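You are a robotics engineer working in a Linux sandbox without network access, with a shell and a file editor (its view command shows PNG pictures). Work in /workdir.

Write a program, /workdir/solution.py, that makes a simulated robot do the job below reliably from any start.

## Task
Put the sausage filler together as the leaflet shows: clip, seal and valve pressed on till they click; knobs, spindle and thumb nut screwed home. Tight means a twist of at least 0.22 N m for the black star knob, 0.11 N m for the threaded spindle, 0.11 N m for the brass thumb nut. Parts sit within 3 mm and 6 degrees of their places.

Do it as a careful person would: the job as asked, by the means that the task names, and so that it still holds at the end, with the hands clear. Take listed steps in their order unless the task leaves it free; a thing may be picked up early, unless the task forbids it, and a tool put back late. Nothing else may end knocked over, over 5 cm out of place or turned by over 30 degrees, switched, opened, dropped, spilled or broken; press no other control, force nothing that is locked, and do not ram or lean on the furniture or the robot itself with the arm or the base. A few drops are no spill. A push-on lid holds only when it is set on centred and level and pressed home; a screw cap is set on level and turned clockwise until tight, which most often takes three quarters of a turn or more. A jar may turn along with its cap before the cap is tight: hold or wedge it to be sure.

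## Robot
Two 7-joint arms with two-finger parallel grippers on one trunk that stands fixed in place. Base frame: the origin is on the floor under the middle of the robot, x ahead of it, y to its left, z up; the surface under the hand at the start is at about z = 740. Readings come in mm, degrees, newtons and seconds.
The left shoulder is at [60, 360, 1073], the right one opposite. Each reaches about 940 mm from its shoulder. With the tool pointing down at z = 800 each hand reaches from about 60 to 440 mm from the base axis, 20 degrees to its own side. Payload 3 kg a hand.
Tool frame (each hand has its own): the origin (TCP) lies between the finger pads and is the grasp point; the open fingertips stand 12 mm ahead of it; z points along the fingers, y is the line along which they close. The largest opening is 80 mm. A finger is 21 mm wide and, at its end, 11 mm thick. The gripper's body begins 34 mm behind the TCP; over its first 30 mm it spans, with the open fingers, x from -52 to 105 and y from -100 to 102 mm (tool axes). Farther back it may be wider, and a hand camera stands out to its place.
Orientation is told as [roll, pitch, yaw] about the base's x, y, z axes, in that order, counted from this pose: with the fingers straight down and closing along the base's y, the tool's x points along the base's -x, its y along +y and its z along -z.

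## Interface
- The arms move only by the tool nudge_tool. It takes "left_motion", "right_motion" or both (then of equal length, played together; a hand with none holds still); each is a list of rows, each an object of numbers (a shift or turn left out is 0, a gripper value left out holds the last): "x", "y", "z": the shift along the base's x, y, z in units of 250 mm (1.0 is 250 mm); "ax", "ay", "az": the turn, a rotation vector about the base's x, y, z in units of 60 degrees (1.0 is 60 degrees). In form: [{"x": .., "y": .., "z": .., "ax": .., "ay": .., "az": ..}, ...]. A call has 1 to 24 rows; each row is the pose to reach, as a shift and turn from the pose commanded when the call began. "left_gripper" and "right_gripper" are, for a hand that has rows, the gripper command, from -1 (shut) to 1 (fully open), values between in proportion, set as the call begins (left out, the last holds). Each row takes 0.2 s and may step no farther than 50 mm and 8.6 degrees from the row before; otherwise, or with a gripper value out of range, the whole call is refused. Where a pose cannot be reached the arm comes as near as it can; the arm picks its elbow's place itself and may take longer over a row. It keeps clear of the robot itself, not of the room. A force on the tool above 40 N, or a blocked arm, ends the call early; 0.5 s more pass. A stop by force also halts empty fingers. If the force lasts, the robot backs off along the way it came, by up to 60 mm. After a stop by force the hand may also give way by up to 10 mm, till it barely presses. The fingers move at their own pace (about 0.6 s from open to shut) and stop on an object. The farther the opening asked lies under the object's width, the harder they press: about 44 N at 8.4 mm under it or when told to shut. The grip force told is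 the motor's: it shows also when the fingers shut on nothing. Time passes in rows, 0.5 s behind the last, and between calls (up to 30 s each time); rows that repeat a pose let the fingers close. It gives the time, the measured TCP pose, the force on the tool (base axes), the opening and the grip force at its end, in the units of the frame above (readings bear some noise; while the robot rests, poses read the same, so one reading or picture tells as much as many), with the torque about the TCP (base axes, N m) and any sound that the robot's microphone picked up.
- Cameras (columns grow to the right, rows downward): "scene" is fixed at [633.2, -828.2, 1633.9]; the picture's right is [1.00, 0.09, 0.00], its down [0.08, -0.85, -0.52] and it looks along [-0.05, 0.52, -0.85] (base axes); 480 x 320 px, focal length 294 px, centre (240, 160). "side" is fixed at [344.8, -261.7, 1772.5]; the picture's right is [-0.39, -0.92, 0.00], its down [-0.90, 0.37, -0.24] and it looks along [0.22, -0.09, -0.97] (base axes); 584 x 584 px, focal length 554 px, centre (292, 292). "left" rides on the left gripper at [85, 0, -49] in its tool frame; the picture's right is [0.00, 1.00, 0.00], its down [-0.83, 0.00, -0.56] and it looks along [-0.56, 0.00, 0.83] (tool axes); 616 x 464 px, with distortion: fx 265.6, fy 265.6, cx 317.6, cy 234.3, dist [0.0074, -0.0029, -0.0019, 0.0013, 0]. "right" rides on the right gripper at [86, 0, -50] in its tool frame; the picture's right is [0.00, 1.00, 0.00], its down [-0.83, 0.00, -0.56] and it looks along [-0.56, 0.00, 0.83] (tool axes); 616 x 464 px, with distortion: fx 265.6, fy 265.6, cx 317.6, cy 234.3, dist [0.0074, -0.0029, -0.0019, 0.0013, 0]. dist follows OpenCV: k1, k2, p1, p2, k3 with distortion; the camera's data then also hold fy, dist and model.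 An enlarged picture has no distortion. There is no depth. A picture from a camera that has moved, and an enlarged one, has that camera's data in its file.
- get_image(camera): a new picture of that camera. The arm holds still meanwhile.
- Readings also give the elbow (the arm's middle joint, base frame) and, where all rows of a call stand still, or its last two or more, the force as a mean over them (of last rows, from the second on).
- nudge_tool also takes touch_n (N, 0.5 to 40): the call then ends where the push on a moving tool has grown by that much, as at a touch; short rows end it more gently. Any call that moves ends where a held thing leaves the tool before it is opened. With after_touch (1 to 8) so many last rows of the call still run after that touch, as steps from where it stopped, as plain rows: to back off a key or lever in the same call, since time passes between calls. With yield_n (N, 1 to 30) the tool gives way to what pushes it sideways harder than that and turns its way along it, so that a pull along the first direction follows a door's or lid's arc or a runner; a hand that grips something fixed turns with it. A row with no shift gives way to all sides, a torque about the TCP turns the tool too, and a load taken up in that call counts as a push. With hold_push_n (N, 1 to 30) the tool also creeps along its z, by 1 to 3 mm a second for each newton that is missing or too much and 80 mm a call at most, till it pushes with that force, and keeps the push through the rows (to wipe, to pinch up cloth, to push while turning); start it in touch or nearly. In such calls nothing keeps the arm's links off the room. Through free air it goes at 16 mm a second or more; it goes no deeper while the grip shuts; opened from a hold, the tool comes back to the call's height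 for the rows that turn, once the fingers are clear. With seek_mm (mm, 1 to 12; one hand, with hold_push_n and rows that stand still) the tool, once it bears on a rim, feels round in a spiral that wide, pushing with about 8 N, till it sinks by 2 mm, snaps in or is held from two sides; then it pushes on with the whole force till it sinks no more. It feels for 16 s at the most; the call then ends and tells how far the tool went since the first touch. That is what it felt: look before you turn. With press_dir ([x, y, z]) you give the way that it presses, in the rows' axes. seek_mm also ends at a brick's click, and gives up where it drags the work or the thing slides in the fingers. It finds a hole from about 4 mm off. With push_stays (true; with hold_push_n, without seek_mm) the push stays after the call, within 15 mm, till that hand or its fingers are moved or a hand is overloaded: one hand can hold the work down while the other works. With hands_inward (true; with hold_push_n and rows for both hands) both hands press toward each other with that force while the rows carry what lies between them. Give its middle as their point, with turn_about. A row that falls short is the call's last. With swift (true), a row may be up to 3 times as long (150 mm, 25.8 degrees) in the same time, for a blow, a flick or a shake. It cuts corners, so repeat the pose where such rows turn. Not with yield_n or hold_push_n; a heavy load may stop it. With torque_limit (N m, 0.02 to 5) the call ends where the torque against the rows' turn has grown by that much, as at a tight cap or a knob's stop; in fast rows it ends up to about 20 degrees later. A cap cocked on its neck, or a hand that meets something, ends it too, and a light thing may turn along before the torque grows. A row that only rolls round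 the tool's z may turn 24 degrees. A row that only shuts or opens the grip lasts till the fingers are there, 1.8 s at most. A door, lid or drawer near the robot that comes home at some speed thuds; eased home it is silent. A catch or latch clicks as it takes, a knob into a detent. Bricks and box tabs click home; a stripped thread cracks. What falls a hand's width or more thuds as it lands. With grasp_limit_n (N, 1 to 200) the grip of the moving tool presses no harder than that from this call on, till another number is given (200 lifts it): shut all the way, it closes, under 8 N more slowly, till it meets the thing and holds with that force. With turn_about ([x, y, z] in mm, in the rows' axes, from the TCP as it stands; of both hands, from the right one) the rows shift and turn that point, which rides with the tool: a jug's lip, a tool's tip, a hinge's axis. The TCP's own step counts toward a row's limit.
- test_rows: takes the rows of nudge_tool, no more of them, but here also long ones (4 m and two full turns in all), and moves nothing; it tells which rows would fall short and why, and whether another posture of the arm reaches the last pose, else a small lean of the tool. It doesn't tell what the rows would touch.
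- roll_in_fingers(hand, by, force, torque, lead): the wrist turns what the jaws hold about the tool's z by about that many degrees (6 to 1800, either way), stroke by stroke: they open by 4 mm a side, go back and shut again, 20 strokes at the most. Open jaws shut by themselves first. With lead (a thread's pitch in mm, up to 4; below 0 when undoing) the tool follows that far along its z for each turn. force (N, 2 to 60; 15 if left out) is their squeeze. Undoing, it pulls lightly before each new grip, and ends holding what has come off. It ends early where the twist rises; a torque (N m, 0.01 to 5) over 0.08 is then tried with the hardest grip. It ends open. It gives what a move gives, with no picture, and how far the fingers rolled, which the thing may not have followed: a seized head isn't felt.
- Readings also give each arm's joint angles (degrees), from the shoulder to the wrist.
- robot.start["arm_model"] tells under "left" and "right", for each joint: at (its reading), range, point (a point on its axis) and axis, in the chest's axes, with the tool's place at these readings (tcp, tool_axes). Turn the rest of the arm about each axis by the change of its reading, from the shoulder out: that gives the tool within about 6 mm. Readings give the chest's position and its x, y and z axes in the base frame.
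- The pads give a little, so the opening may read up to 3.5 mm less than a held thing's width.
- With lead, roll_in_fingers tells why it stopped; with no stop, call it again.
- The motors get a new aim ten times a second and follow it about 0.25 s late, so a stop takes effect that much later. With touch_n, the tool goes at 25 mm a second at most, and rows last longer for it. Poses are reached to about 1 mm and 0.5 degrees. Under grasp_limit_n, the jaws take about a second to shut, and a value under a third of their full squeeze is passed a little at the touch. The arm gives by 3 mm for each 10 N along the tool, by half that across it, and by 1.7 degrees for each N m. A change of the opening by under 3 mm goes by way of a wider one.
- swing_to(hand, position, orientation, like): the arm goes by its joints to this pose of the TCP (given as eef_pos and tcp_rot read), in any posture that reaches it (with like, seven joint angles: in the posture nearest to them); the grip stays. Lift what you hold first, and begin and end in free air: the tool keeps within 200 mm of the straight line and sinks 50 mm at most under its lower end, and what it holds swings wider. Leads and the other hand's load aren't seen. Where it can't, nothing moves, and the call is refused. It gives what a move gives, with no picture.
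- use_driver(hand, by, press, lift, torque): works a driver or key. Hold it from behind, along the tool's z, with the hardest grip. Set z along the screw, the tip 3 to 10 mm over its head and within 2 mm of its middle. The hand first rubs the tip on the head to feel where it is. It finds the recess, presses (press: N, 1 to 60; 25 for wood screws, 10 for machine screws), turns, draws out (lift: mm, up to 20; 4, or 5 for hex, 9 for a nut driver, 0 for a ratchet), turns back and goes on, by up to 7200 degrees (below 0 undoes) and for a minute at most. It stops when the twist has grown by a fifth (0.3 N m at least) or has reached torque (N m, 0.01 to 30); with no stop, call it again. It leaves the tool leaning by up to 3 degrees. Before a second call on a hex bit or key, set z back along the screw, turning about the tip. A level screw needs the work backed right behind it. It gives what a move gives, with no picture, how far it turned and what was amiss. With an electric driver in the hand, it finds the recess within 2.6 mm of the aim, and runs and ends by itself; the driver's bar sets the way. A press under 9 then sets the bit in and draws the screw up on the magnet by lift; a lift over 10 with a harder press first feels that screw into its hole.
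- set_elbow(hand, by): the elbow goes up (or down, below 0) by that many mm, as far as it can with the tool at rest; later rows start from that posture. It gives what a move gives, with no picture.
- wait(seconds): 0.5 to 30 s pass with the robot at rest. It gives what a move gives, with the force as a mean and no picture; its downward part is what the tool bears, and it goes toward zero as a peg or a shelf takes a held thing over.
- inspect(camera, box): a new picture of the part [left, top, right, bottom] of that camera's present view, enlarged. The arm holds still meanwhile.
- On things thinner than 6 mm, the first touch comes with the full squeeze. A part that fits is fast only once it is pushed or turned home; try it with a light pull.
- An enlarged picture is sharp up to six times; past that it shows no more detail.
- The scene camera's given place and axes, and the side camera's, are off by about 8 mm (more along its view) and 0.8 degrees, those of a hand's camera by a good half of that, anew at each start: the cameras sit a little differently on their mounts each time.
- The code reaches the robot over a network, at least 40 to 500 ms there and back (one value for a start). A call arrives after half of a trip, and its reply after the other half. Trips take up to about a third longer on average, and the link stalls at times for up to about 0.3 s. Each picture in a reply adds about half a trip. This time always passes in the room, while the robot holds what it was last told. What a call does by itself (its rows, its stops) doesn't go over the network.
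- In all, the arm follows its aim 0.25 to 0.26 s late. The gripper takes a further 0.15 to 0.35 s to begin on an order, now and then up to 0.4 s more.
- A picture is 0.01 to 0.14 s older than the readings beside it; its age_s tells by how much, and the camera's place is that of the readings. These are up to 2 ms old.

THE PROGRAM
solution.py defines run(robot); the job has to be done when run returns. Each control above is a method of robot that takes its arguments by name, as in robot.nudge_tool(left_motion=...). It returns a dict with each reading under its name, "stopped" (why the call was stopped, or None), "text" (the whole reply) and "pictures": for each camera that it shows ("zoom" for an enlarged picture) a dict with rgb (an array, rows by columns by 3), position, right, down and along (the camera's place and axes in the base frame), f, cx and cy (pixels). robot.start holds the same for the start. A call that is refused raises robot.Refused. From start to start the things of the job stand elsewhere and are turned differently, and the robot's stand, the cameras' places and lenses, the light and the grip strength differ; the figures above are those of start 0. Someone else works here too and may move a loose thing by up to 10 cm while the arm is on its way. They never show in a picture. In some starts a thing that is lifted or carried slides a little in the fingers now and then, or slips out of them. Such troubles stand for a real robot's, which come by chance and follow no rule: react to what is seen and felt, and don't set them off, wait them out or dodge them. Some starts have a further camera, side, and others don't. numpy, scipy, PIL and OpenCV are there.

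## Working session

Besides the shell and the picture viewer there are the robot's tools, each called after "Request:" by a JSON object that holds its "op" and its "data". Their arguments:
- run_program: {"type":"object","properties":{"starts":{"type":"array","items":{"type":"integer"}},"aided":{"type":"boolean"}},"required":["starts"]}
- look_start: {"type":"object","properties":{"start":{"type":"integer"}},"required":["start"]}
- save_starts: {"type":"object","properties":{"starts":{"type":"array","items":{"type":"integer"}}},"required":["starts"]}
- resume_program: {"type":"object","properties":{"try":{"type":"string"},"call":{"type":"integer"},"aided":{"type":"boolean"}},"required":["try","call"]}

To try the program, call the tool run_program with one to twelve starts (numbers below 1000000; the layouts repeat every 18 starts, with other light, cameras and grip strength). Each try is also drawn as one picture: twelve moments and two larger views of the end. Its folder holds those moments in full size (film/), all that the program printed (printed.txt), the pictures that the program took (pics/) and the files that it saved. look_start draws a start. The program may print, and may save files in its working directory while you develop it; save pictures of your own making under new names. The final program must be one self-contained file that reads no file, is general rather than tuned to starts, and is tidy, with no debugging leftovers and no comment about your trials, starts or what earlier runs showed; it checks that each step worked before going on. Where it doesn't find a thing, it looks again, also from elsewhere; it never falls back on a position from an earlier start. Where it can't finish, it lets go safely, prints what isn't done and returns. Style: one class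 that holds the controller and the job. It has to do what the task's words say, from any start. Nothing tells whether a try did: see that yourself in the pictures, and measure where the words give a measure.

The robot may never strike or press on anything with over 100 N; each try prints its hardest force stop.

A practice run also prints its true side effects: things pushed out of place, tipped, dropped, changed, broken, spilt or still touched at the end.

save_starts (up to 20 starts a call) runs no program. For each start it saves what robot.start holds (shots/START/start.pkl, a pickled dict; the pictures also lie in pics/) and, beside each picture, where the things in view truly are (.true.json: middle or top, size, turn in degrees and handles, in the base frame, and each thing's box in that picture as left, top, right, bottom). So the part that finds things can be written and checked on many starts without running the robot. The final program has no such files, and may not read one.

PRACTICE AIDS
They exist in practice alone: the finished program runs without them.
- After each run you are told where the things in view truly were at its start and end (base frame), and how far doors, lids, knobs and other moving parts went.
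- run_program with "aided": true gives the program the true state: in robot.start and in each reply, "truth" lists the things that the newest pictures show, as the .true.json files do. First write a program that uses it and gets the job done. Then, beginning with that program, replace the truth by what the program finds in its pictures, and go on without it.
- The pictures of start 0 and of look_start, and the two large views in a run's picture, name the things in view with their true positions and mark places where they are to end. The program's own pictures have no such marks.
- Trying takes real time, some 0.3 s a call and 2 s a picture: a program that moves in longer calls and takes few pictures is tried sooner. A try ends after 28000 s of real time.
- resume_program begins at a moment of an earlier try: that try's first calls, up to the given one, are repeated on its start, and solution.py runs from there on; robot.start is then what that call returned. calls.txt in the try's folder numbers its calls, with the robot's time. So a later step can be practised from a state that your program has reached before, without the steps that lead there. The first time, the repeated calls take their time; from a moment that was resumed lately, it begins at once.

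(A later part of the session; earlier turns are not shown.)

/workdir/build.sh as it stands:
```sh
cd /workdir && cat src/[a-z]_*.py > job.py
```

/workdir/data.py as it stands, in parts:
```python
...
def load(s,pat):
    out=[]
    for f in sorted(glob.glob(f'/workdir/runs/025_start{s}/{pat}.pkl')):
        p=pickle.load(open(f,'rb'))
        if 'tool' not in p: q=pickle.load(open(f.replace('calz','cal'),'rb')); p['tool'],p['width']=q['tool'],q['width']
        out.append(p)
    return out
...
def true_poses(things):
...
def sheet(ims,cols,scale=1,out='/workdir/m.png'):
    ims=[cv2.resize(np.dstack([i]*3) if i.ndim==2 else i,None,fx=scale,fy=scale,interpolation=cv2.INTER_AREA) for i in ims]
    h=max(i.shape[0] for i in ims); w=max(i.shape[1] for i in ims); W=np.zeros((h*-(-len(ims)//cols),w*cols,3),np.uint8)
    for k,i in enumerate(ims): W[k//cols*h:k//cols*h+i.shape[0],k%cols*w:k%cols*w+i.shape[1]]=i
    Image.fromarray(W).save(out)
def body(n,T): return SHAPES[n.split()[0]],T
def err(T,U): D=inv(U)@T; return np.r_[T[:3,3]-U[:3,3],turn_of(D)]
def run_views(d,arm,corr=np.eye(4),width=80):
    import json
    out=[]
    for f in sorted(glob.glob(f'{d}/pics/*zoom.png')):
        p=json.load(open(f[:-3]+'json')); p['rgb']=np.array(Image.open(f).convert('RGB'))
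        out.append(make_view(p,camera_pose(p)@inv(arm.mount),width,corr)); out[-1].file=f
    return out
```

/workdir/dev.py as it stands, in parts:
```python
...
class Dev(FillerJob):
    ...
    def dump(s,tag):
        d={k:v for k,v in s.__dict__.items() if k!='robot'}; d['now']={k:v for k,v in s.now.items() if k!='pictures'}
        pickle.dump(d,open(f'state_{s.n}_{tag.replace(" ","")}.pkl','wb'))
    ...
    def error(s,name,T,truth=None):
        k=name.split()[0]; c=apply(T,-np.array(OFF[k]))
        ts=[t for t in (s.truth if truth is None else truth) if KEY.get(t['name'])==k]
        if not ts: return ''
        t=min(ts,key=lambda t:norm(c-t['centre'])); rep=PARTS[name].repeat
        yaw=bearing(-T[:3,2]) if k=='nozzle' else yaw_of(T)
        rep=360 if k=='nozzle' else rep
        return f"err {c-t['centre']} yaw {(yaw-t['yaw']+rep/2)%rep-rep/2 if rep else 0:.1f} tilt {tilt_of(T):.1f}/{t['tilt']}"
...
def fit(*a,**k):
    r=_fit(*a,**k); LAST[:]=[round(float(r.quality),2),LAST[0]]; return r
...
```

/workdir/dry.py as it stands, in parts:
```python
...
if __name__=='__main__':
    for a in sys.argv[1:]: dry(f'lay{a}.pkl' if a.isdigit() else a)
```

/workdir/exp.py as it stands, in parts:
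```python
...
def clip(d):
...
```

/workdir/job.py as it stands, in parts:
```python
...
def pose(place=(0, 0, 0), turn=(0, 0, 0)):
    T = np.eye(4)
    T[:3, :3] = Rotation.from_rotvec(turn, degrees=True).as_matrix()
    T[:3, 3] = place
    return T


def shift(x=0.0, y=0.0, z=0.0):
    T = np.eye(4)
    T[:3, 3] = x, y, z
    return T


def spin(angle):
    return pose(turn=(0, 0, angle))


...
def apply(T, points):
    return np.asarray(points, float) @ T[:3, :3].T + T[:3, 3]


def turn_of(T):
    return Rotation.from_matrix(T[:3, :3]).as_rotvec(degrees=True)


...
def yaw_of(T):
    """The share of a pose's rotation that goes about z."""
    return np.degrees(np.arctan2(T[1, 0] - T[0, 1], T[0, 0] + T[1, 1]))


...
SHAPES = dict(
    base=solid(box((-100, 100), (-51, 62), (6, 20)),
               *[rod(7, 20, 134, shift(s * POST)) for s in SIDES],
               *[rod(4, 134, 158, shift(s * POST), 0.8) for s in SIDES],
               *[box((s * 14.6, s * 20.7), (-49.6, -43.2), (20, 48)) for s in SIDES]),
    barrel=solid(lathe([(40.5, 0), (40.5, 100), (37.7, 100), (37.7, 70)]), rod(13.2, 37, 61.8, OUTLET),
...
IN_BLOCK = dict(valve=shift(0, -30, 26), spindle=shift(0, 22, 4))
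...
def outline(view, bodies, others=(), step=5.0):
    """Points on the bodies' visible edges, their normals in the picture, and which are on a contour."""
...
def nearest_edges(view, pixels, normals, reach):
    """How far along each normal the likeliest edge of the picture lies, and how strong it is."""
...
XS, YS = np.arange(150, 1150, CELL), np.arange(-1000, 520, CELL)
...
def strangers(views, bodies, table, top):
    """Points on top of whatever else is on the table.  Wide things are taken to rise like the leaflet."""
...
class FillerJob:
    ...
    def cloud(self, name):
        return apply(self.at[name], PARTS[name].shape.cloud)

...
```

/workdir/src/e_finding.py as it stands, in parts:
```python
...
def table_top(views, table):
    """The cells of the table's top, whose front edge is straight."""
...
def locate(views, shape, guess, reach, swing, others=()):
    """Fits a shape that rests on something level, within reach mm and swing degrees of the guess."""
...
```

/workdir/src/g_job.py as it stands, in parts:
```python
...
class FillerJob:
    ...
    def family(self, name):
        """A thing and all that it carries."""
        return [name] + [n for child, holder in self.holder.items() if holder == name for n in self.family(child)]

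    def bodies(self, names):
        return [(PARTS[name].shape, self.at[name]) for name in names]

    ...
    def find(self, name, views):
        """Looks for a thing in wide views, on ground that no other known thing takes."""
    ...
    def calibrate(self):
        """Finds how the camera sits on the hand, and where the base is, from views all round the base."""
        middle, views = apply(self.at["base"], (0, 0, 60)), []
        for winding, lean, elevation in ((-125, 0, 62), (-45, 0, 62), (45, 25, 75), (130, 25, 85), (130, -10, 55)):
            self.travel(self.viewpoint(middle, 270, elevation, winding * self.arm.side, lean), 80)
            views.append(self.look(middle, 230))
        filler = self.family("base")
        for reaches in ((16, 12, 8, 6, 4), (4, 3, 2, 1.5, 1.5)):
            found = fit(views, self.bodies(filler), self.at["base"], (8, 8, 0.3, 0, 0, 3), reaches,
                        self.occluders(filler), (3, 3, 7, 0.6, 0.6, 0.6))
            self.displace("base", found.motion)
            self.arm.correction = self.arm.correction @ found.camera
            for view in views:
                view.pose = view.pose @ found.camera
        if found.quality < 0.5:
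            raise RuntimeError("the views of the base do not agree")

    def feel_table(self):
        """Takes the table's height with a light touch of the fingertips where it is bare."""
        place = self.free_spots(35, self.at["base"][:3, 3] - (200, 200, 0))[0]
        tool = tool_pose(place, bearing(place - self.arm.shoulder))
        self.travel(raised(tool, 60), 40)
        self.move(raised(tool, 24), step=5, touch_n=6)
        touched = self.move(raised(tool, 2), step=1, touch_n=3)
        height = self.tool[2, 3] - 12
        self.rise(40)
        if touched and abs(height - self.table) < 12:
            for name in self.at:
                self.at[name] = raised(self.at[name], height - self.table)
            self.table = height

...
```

```bash
cd /workdir; cat > t7.py <<'E'
from dev import *
from data import *
import glob,json,job
def tp(view,seen):
    x=seen[...,:2]/seen[...,2:].clip(1e-3); L=getattr(view,'L',np.zeros(6)); r2=(x**2).sum(-1,keepdims=True).clip(max=3)
    return (x*(1+L[0]+L[3]*r2+L[5]*r2**2+np.array([0,L[4]]))+L[1:3])*view.f+view.centre
job.to_pixels=tp
def lensfit(V,bodies,slack,reaches):
    st=1/np.r_[3,3,3,.7,.7,.7,slack,[.35]*3*len(V)]**2; x=np.zeros(len(st))
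    for reach in reaches:
        S,pull,found=np.diag(st),-st*x,[]
        for i,g in enumerate(V):
            own=np.arange(12+3*i,15+3*i); v=Record(**{**vars(g),'pose':g.pose@pose(x[:3]+x[own],x[3:6]),'L':x[6:12]})
            P,N,C=outline(v,bodies,(),5. if v.f>400 else 3.)
            if len(P)<5: continue
            s=apply(inv(v.pose),P); sc=v.f/np.median(s[:,2]); w=int(np.clip(reach*sc,2,40)); o,g_=nearest_edges(v,tp(v,s),N,w)
            a=np.c_[N,-(N*s[:,:2]).sum(1)/s[:,2]]*v.f/s[:,2:]; u=s[:,:2]/s[:,2:]; r2=(u**2).sum(1); rad=(N*u).sum(1)*v.f
            R=np.c_[-a,-np.radians(np.cross(s,a)),rad,N*v.f,rad*r2,N[:,1]*u[:,1]*v.f,rad*r2**2,-a]
            W=np.minimum(g_/8,1)**2/(1+(o/max(w/3,.8))**2)**2*np.where(C,1,.4)/max(1.5,.6*sc)**2; used=np.r_[:12,own]
            S[np.ix_(used,used)]+=R.T@(R*W[:,None]); pull[used]+=R.T@(W*o); found+=list(((abs(o)<max(1.2,.7*sc))&(g_>2.5))[C])
        x+=np.linalg.solve(S,pull)
    return x,np.mean(found)
np.set_printoptions(precision=3,suppress=True)
if __name__=='__main__':
  for n in (1,3,11,13,7,9):
    d=pickle.load(open(glob.glob(f'runs/028_start{n}/state*.pkl')[0],'rb'))
    B=[body(k,T) for k,T in true_poses(d['alltruth'].values()).items()]; V=run_views(f'runs/028_start{n}',d['arm'])[:10]
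    for sl in ([.05,.05,.05,1e-5,1e-5,1e-5],[.05,.05,.05,.03,.02,.01]):
        x,q=lensfit(V,B,sl,(20,16,16,12,12,8,8,6,4,3,2,1.5,1.5)); print(n,round(q,2),x[:6].round(1),x[6:12],x[12:].std().round(2))
E
python t7.py
```

```text
1 0.79 [-0.1  6.2  9.4 -0.1 -0.2  0. ] [ 0.001  0.    -0.004 -0.    -0.    -0.   ] 0.5
1 0.8 [-0.1  6.4  9.1 -0.1 -0.2  0. ] [ 0.002  0.    -0.003  0.003 -0.002 -0.002] 0.49
3 0.74 [ 3.6  0.5 -1.7 -0.8 -0.8 -0.6] [ 0.033 -0.026  0.013 -0.     0.    -0.   ] 0.46
3 0.72 [ 2.8 -0.8 -0.4 -0.7 -0.7 -0.7] [ 0.029 -0.027  0.009  0.003  0.003 -0.023] 0.46
11 0.78 [ 2.2 -4.2 -7.1  0.1  0.2  0.2] [-0.001  0.003  0.001  0.    -0.    -0.   ] 0.42
11 0.78 [ 2.2 -3.7 -8.   0.1  0.   0.2] [ 0.     0.001  0.001  0.015 -0.004 -0.011] 0.39
13 0.76 [-6.1 -0.5 -6.1  0.2 -0.4 -0. ] [-0.     0.001 -0.001 -0.    -0.    -0.   ] 0.5
13 0.75 [-6.3  0.  -6.   0.3 -0.2 -0. ] [-0.001  0.005 -0.    -0.002 -0.001  0.012] 0.52
7 0.81 [-1.8 -1.3 -2.6  0.2  0.7  0.3] [ 0.002  0.001 -0.002  0.    -0.     0.   ] 0.45
7 0.82 [-1.7 -0.9 -2.8  0.2  0.6  0.3] [ 0.002 -0.002 -0.     0.006 -0.003 -0.001] 0.44
9 0.81 [-0.4  0.2  3.3  0.4  0.1 -0.2] [ 0.002  0.001 -0.001  0.    -0.     0.   ] 0.52
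9 0.81 [-0.3  0.3  3.4  0.4  0.1 -0.2] [-0.     0.001 -0.001  0.008 -0.001 -0.005] 0.5
```

```bash
cd /workdir; python - <<'E'
s=open('src/e_finding.py').read()
s+='''

def align_camera(views, shape, guess):
    """The camera's correction and the pose of a thing that stands on the table, from views all round it."""
    middle, rates, shifts, yaws = apply(guess, (0, 0, 20)), [np.eye(5) / 15], [np.zeros(5)], []
    for view in views:
        seen = locate([view], shape, guess, 30, 5).pose
        ray = middle - view.pose[:3, 3]
        rates.append(np.c_[np.eye(2), np.c_[-np.eye(2), ray[:2] / ray[2]] @ view.pose[:3, :3]] / 2)
        shifts.append((seen - guess)[:2, 3] / 2)
        yaws.append(yaw_of(seen @ inv(guess)))
    rates, shifts, weights = np.vstack(rates), np.concatenate(shifts), 1
    for _ in range(6):
        x = np.linalg.lstsq((rates.T * weights).T, shifts * weights, rcond=None)[0]
        weights = 1 / np.sqrt(1 + (rates @ x - shifts) ** 2)
    T, camera = shift(*x[:2]) @ guess @ spin(np.median(yaws)), shift(*x[2:])
    for reaches in ((10, 8, 6, 5, 4), (4, 3, 2, 1.5, 1.5)):
        moved = [Record(**{**vars(view), "pose": view.pose @ camera}) for view in views]
        found = fit(moved, [(shape, T)], T, (8, 8, 0.3, 0, 0, 3), reaches, (), (4, 4, 8, 0.5, 0.5, 0.5))
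        T, camera = found.motion @ T, camera @ found.camera
    return Record(pose=T, camera=camera, quality=found.quality)
'''
open('src/e_finding.py','w').write(s)
s=open('src/g_job.py').read()
a=s.index('        filler = self.family("base")\n        for reaches in ((16'); b=s.index('    def feel_table')
s=s[:a]+'''        found = align_camera(views, SHAPES["base"], self.at["base"])
        if found.quality < 0.6:
            raise RuntimeError("the views of the base do not agree")
        self.at["base"], self.arm.correction = found.pose, self.arm.correction @ found.camera

'''+s[b:]
open('src/g_job.py','w').write(s)
E
sh build.sh; cat > t6.py <<'E'
from dev import *
from data import *
import glob
rng=np.random.default_rng(int(sys.argv[1]) if (sys:=__import__('sys')).argv[1:] else 0)
for n in eval(sys.argv[2]):
    d=pickle.load(open(glob.glob(f'runs/028_start{n}/state*.pkl')[0],'rb'))
    T=true_poses(d['alltruth'].values())['base']; o=[]
    for k in range(3):
        P=pose(rng.normal(size=3)*(3.5,3.5,6)*(k>0),rng.normal(size=3)*.4*(k>0))
        V=run_views(f'runs/028_start{n}',d['arm']); 
        for v in V: v.pose=v.pose@P
        j=Dev(None,'lay4.pkl'); j.table=740; j.at={}; j.holder={}; j.top=table_top(V[:5],740)
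        if not j.find('base',V[:5]): print(n,'not found',P[:3,3]); continue
        j.at['base'][2,3]=d['table']; t=time.time()
        r=align_camera(V[5:10],SHAPES['base'],j.at['base']); C=P@r.camera
        print(n,err(j.at['base'],T)[[0,1,5]].round(1),'q%.2f'%r.quality,err(r.pose,T)[[0,1,2,5]].round(1),C[:3,3].round(1),turn_of(C).round(1),'%.1fs'%(time.time()-t),flush=True)
E
(python t6.py 0 1,3,11,13 > a.txt &  python t6.py 1 7,9,10,15,17 > b.txt; wait); cat a.txt b.txt
```

```text
1 [-3.5  8.4 -0.3] q0.85 [ 0.2 -0.  -0.8 -0.2] [-0.4  6.6  9.2] [-0.3 -0.2  0.1] 1.0s
1 [ 2.8  5.1 -0.2] q0.84 [ 0.4 -0.1 -1.5 -0.3] [-0.2  6.3 10.1] [-0.3 -0.2  0.2] 0.8s
1 [-11.9   2.    0.1] q0.80 [ 0.2 -0.3 -0.6 -0.4] [-0.   7.   9.4] [-0.3 -0.3  0.2] 0.9s
3 [-4.4 -6.  -0.6] q0.87 [ 0.5 -0.4 -0.  -0.3] [ 5.4 -1.4  9.8] [-0.4  0.3 -0.4] 1.0s
3 [-1.5 -5.8 -0.4] q0.87 [ 0.5 -0.4  0.  -0.3] [ 5.5 -1.5  9.8] [-0.4  0.3 -0.4] 1.0s
3 [-9.  -8.6 -0.3] q0.87 [ 0.5 -0.4  0.  -0.3] [ 5.4 -1.4  9.8] [-0.4  0.3 -0.4] 1.0s
11 [ 2.  -8.3  2.3] q0.85 [ 0.  -0.4  0.4 -0.1] [ 2.9 -4.3 -8.7] [-0.  -0.1  0.4] 0.9s
11 [11.7 -6.9 -0.9] q0.85 [ 0.1 -0.3  0.4 -0.1] [ 2.9 -4.3 -8.6] [-0.  -0.1  0.4] 0.8s
11 [ 10.2 -10.1   1.7] q0.85 [ 0.1 -0.3  0.4 -0.1] [ 2.9 -4.3 -8.7] [-0.  -0.1  0.4] 0.6s
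13 [9.8 2.5 0. ] q0.86 [-0.2 -0.6 -0.6  0.7] [-6.7 -0.6 -6.2] [ 0.1 -0.3 -0.4] 0.7s
13 [ 6.3  5.5 -2.1] q0.57 [-0.8 -1.3  0.9  1.2] [-10.4  -5.7  -9. ] [-0.8  0.4 -0.7] 0.8s
13 [21.3  0.5 -2.4] q0.86 [-0.2 -0.6 -0.6  0.8] [-6.8 -0.7 -6.1] [ 0.1 -0.3 -0.5] 0.9s
7 [-2.6 -3.4  0.2] q0.82 [-0.5  0.3  0.3  0.4] [-2.  -0.3 -2.9] [0.2 0.7 0.2] 0.8s
7 [-3.1 -5.1  0.2] q0.82 [-0.5  0.3  0.3  0.4] [-2.  -0.3 -2.9] [0.2 0.7 0.2] 0.7s
7 [-5.7 -3.1  0.2] q0.83 [-0.5  0.3  0.3  0.4] [-2.  -0.3 -2.9] [0.2 0.7 0.2] 1.0s
9 [ 3.3 -1.9 -0. ] q0.83 [ 0.  -0.6 -0.5 -0.4] [-0.6  0.1  3. ] [0.3 0.2 0. ] 0.9s
9 [-6.6 -4.4 -0.1] q0.83 [ 0.  -0.6 -0.5 -0.4] [-0.6  0.1  3. ] [0.3 0.2 0. ] 0.9s
9 [ 0.3 10.9 -0.4] q0.84 [ 0.  -0.6 -0.5 -0.4] [-0.6  0.2  3. ] [0.3 0.2 0. ] 1.0s
10 [ 2.   1.1 -0.1] q0.87 [ 0.4 -0.4 -0.3 -0.3] [-0.9  0.1 -5.3] [ 0.  -0.1  0.2] 0.9s
10 [-0.3  3.3  0.1] q0.86 [ 0.3 -0.4 -0.3 -0.3] [-0.9  0.1 -5.3] [ 0.  -0.1  0.2] 0.9s
10 [ 8.6 -2.3  0.7] q0.87 [ 0.4 -0.4 -0.3 -0.3] [-0.9  0.1 -5.3] [ 0.  -0.1  0.2] 0.6s
15 [3.5 1.  0.3] q0.85 [ 0.3 -0.   0.1 -0.4] [-4.4 -0.5 -2.8] [-0.1  0.   0.6] 0.6s
15 [ 6.8 -0.2  0.5] q0.85 [ 0.3 -0.   0.1 -0.4] [-4.4 -0.5 -2.8] [-0.1  0.   0.6] 0.8s
15 [10.   4.7  0.2] q0.85 [ 0.3 -0.   0.1 -0.4] [-4.4 -0.4 -2.8] [-0.   0.   0.6] 0.8s
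17 [ 1.  -2.6 -0.7] q0.87 [ 0.1  1.1 -0.6 -0.4] [1.1 0.7 0.4] [ 0.4 -0.1 -0. ] 0.9s
17 [-6.6 -2.4 -0.8] q0.87 [ 0.1  1.1 -0.6 -0.4] [1.1 0.7 0.4] [ 0.4 -0.1 -0. ] 0.9s
17 [ 6.7 -2.5 -1.1] q0.87 [ 0.1  1.1 -0.6 -0.4] [1.1 0.7 0.4] [ 0.4 -0.1 -0. ] 0.8s
```

```bash
cd /workdir; python - <<'E'
s=open('src/g_job.py').read()
old=s[s.index('        found = align_camera(views, SHAPES["base"]'):s.index('    def feel_table')]
new='''        for attempt in range(4):
            found = align_camera(views, SHAPES["base"], self.at["base"])
            self.at["base"], self.arm.correction = found.pose, self.arm.correction @ found.camera
            for view in views:
                view.pose = view.pose @ found.camera
            if attempt and found.quality > 0.65:
                return
        raise RuntimeError("the views of the base do not agree")

'''
s=s.replace(old,new); open('src/g_job.py','w').write(s)
E
sh build.sh; cat > mk2.py <<'E'
from dev import *
from data import *
import glob
for n in (1,3,11,13):
    j=Dev(None,glob.glob(f'runs/028_start{n}/state*.pkl')[0]); V=run_views(f'runs/028_start{n}',j.arm); j.say=print
    j.at={'base':true_poses(j.alltruth.values())['base']}; j.holder={}
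    r=align_camera(V[5:10],SHAPES['base'],j.at['base']); V=run_views(f'runs/028_start{n}',j.arm,r.camera)[:5]; j.arm.correction=r.camera; j.top=table_top(V,j.table)
    j.true_knob=lambda T:T if T[1,3]<100 else None
    j.at['block']=np.eye(4)
    for k,seat in IN_BLOCK.items(): j.at[k],j.holder[k]=seat,'block'
    for k in ("block", "barrel", "piston", "seal", "bridge", "nozzle", "crank", "clip", "nut", "knob 1", "knob 2"):
        if not j.find(k,V): print('missing',k)
    print(n,[j.error(k,j.at[k],list(j.alltruth.values()))[4:18] for k in j.at])
    j.strangers=strangers(V,j.bodies(j.at),j.table,j.top); del j.true_knob,j.say
    pickle.dump({k:v for k,v in j.__dict__.items() if k!='robot'},open(f'lay{n}.pkl','wb'))
E
python mk2.py; (timeout 550 python dry.py 1 2 3 5 6 7 9 > a.txt 2>&1 &  timeout 550 python dry.py 10 11 12 13 14 15 16 17 > b.txt 2>&1; wait); cat a.txt b.txt | sed -E 's/ \[ ?[-0-9]+ +[-0-9]+\] \|/ |/g'
```

```text
1 ['[0. 0. 0.] yaw', '[ 0.3 -2.1 -0.', '[ 0.7 -1.8 -0.', '[ 0.5 -1.4 -1.', '[ 1.4  0.2 -0.', '[-1.   0.5 -0.', '[ 0.9  0.6 -0.', '[ 1.  -2.1 -0.', '[-1.2 -1.4 -1.', '[ 0.  -0.2 -0.', '[-0.3 -1.5 -0.', '[-0.1 -2.1 -0.', '[-0.6 -1.  -0.', '[ 0.4 -1.3 -0.']
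3 ['[0. 0. 0.] yaw', '[ 0.8 -0.4  0.', '[0.6 0.3 0.8] ', '[ 0.3 -0.3  0.', '[-16.7 -18.2  ', '[-0.2  0.4  0.', '[ 0.1 -0.6  1.', '[ 0.1 -0.8  0.', '[-0.  -0.6  0.', '[ 0.4 -0.3  1.', '[ 1.2 -1.   0.', '[ 1.6 -0.6  0.', '[ 1.3 -1.9  0.', '[ 0.8 -0.9  0.']
11 ['[0. 0. 0.] yaw', '[ 1.  -2.4  0.', '[ 1.2 -1.9  0.', '[ 0.8 -3.   0.', '[ 3.1 -0.7  0.', '[ 1.4 -1.8  0.', '[ 1.2 -0.8  1.', '[ 0.5 -2.9  0.', '[-0.4 -0.3 -0.', '[-1.4 -1.6  1.', '[-0.1 -0.5  0.', '[-0.1 -0.4  0.', '[-0.5 -3.2  0.', '[ 0.3 -0.6  0.']
13 ['[0. 0. 0.] yaw', '[0.5 0.6 0.5] ', '[0.5 0.9 0.5] ', '[0.8 1.2 0.3] ', '[-0.1  0.9  0.', '[-0.9 -0.5  0.', '[-0.3 -0.3  1.', '[0.6 0.9 0.5] ', '[ 0.7 -0.4 -0.', '[-0.2 -0.4  1.', '[ 1.3 -0.2  0.', '[1.  0.3 0.5] ', '[-0.7 -0.   0.', '[0.9 0.5 0.5] ']
lay1.pkl 9s crank(t39 l0 c1) ASIDE [516. 129.] barrel(t-122 l0 c1) >t76 | clip(t102 l0 c4) ASIDE [ 650. -475.] nozzle(t68 l14 c3) >t-65 | clip(t-81 l33 c4) >t112 | piston(t-3 l0 c1) >t-1 | seal(t-8 l12 c2) ASIDE [450.  -0.] seal(t-58 l0 c1) >t59 | valve(t131 l18 c5) >t-19 | bridge(t6 l0 c1) >t29 | knob 1(t-36 l0 c1) >t126 | knob 2(t9 l0 c1) >t112 | spindle(t39 l0 c1) >t89 | crank(t19 l0 c1) >t29 | nut(t78 l0 c1) >t59 |
lay2.pkl 4s PIVOT -1 [ 768. -196.] -10 l0 PIVOT 1 [ 723. -252.] -60 l0 barrel(t34 l0 c1) >t-113 | nozzle(t-14 l14 c2) >t-20 | FAILED there is no way to take the clip
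lay3.pkl 3s barrel(t85 l0 c1) >t-5 | nozzle(t33 l14 c2) >t-101 | clip(t22 l33 c4) >t75 | piston(t9 l0 c1) >t27 | seal(t-59 l0 c1) >t27 | valve(t91 l18 c4) >t-48 | bridge(t-36 l0 c1) >t-3 | knob 1(t-137 l0 c3) >t91 | knob 2(t-72 l0 c1) >t83 | spindle(t-113 l0 c1) >t117 | crank(t-46 l0 c1) >t-3 | nut(t-11 l0 c1) >t117 |
lay5.pkl 8s PIVOT -1 [ 684. -112.] 52 l0 barrel(t55 l0 c4) >t29 | nozzle(t18 l7 c3) >t82 | FAILED there is no way to take the clip
lay6.pkl 11s PIVOT -1 [ 604. -310.] -2 l0 PIVOT 1 [ 603. -287.] 14 l0 PIVOT -1 [ 601. -240.] -18 l0 PIVOT 1 [ 572. -277.] -50 l0 barrel(t-97 l0 c1) >t78 | nozzle(t12 l7 c4) >t-7 | clip(t-91 l33 c4) >t0 | piston(t-33 l24 c6) >t69 | seal(t9 l0 c1) >t-74 | valve(t132 l18 c8) >t26 | bridge(t16 l0 c2) >t-104 | knob 1(t36 l0 c1) >t113 | knob 2(t-31 l0 c4) >t98 | spindle(t56 l0 c1) >t76 | crank(t-17 l0 c4) >t-104 | nut(t-6 l0 c1) >t106 |
lay7.pkl 5s clip(t-14 l0 c1) ASIDE [ 550. -575.] barrel(t110 l0 c1) >t32 | nozzle(t43 l14 c2) >t-60 | clip(t16 l33 c4) >t118 | piston(t-92 l0 c1) >t3 | seal(t-85 l0 c1) >t-117 | valve(t95 l18 c4) >t-15 | bridge(t-117 l0 c2) >t33 | knob 1(t-28 l0 c6) >t70 | knob 2(t-11 l0 c1) >t116 | spindle(t40 l0 c1) >t123 | crank(t-2 l0 c1) >t33 | nut(t-54 l0 c1) >t63 |
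lay9.pkl 4s FAILED there is no way to take the barrel
lay10.pkl 5s clip(t63 l0 c1) ASIDE [ 400. -100.] barrel(t-6 l0 c1) >t-67 | nozzle(t19 l14 c6) >t32 | clip(t24 l33 c4) >t-143 | piston(t-42 l0 c1) >t109 | seal(t-98 l0 c1) >t-41 | valve(t72 l18 c4) >t60 | bridge(t-46 l0 c3) >t-71 | knob 1(t-66 l0 c1) >t82 | knob 2(t35 l0 c1) >t75 | spindle(t-55 l0 c1) >t124 | crank(t0 l0 c1) >t-71 | nut(t-32 l0 c1) >t124 |
lay11.pkl 5s knob 1(t-121 l0 c1) ASIDE [ 500. -550.] barrel(t-20 l0 c1) >t-103 | nozzle(t8 l7 c3) >t41 | clip(t47 l33 c4) >t-131 | piston(t-74 l0 c1) >t-30 | seal(t-90 l0 c1) >t-30 | valve(t103 l18 c4) >t72 | bridge(t65 l0 c1) >t-60 | knob 1(t22 l0 c1) >t92 | knob 2(t-117 l0 c1) >t88 | spindle(t-44 l0 c1) >t120 | crank(t-51 l0 c1) >t-60 | nut(t-119 l0 c1) >t120 |
lay12.pkl 7s barrel(t58 l0 c1) >t17 | nozzle(t4 l14 c2) >t-79 | clip(t-18 l33 c4) >t97 | piston(t2 l0 c1) >t-12 | seal(t26 l0 c3) >t48 | valve(t94 l18 c4) >t-28 | bridge(t39 l0 c2) >t18 | knob 1(t7 l0 c2) >t116 | knob 2(t-66 l0 c1) >t102 | spindle(t56 l0 c1) >t123 | crank(t30 l0 c1) >t18 | nut(t-15 l24 c7) ASIDE [425.  25.] nut(t-92 l0 c1) >t48 |
lay13.pkl 4s barrel(t18 l0 c1) >t-0 | nozzle(t20 l14 c3) >t-96 | clip(t-10 l33 c4) >t80 | piston(t49 l0 c1) >t-28 | seal(t-113 l0 c1) >t32 | valve(t125 l18 c5) >t-44 | bridge(t-31 l0 c2) >t2 | knob 1(t72 l12 c4) ASIDE [ 625. -575.] knob 1(t68 l0 c1) >t97 | knob 2(t11 l0 c1) >t88 | spindle(t-85 l0 c1) >t122 | crank(t13 l0 c1) >t2 | nut(t-35 l0 c3) >t122 |
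lay14.pkl 5s nozzle(t-5 l5 c2) ASIDE [ 512. -200.] PIVOT 1 [ 671. -160.] 123 l0 barrel(t-84 l12 c2) >t-95 | nozzle(t6 l14 c2) >t148 | clip(t121 l18 c2) >t-32 | piston(t1 l0 c1) >t-90 | seal(t-101 l0 c1) >t90 | valve(t-41 l18 c5) >t19 | FAILED there is no way to take the bridge
lay15.pkl 13s barrel(t-45 l0 c3) >t124 | crank(t28 l0 c2) ASIDE [ 508. -352.] nozzle(t35 l14 c2) >t42 | clip(t-20 l33 c4) >t47 | piston(t-88 l0 c1) >t-30 | seal(t-108 l0 c1) >t-30 | valve(t122 l18 c4) >t72 | nut(t-30 l0 c2) ASIDE [ 525. -450.] nut(t11 l0 c1) ASIDE [ 525. -450.] nut(t11 l0 c1) ASIDE [ 525. -450.] nut(t11 l0 c1) ASIDE [ 525. -450.] FAILED the bridge does not come to lie so that it can be taken
lay16.pkl 8s clip(t61 l18 c3) ASIDE [575. -75.] PIVOT -1 [ 825. -241.] -29 l0 PIVOT 1 [ 764. -280.] -79 l0 barrel(t-135 l0 c2) >t63 | nozzle(t45 l14 c2) >t-40 | clip(t53 l33 c4) >t-39 | piston(t-86 l12 c2) >t82 | seal(t-19 l0 c1) >t-101 | valve(t144 l18 c7) >t1 | bridge(t50 l0 c5) >t49 | knob 1(t20 l0 c1) >t85 | knob 2(t26 l0 c1) >t73 | spindle(t125 l12 c5) >t92 | crank(t73 l0 c1) >t49 | nut(t-112 l0 c1) >t79 |
lay17.pkl 4s crank(t-34 l0 c1) ASIDE [ 530. -278.] crank(t122 l0 c1) ASIDE [ 532. -275.] crank(t122 l0 c1) ASIDE [ 532. -275.] crank(t122 l0 c1) ASIDE [ 532. -275.] crank(t122 l0 c1) ASIDE [ 532. -275.] crank(t122 l0 c1) ASIDE [ 532. -275.] crank(t122 l0 c1) ASIDE [ 532. -275.] crank(t122 l0 c1) ASIDE [ 532. -275.] crank(t122 l0 c1) ASIDE [ 532. -275.] crank(t122 l0 c1) ASIDE [ 532. -275.] crank(t122 l0 c1) ASIDE [ 532. -275.] crank(t122 l0 c1) ASIDE [ 532. -275.] crank(t122 l0 c1) ASIDE [ 532. -275.] crank(t122 l0 c1) ASIDE [ 532. -275.] crank(t122 l0 c1) ASIDE [ 532. -275.] crank(t122 l0 c1) ASIDE [ 532. -275.] FAILED the base does not get to a place with enough room
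```

```bash
cd /workdir; cat > map.py <<'E'
from dry import *
from data import sheet
def plan_map(j,title=''):
    S=0.62; im=np.full((400,620,3),40,np.uint8)
    P=lambda p:(int((330-p[1])*S*.95),int((930-p[0])*S))
    i,k=np.nonzero(j.top[::2,::2])
    for a,b in zip(XS[2*i],YS[2*k]): cv2.circle(im,P((a,b)),2,(90,90,90),-1)
    for p in j.strangers: cv2.circle(im,P(p),2,(200,int(np.clip(p[2]-760,0,255)),0),-1)
    for r in (760,840): cv2.ellipse(im,P(j.arm.shoulder),(int(r*S*.95),int(r*S)),0,0,360,(0,0,255))
    for n in j.at:
        for p in j.cloud(n): cv2.circle(im,P(p),0,(0,255,255),-1)
        if n not in j.holder: cv2.putText(im,n,P(j.at[n][:3,3]+(-25,15,0)),0,.38,(255,255,0))
    cv2.line(im,P(j.at['base'][:3,3]),P(apply(j.at['base'],(0,-150,0))),(255,255,255))
    cv2.putText(im,title,(5,18),0,.6,(255,255,255)); return im
if __name__=='__main__': sheet([plan_map(Dev(None,f'lay{a}.pkl' if a.isdigit() else a),a[-30:]) for a in sys.argv[1:]],2)
E
python map.py 2 5 8 9 14 15 17 16
```

```text
(no output)
```

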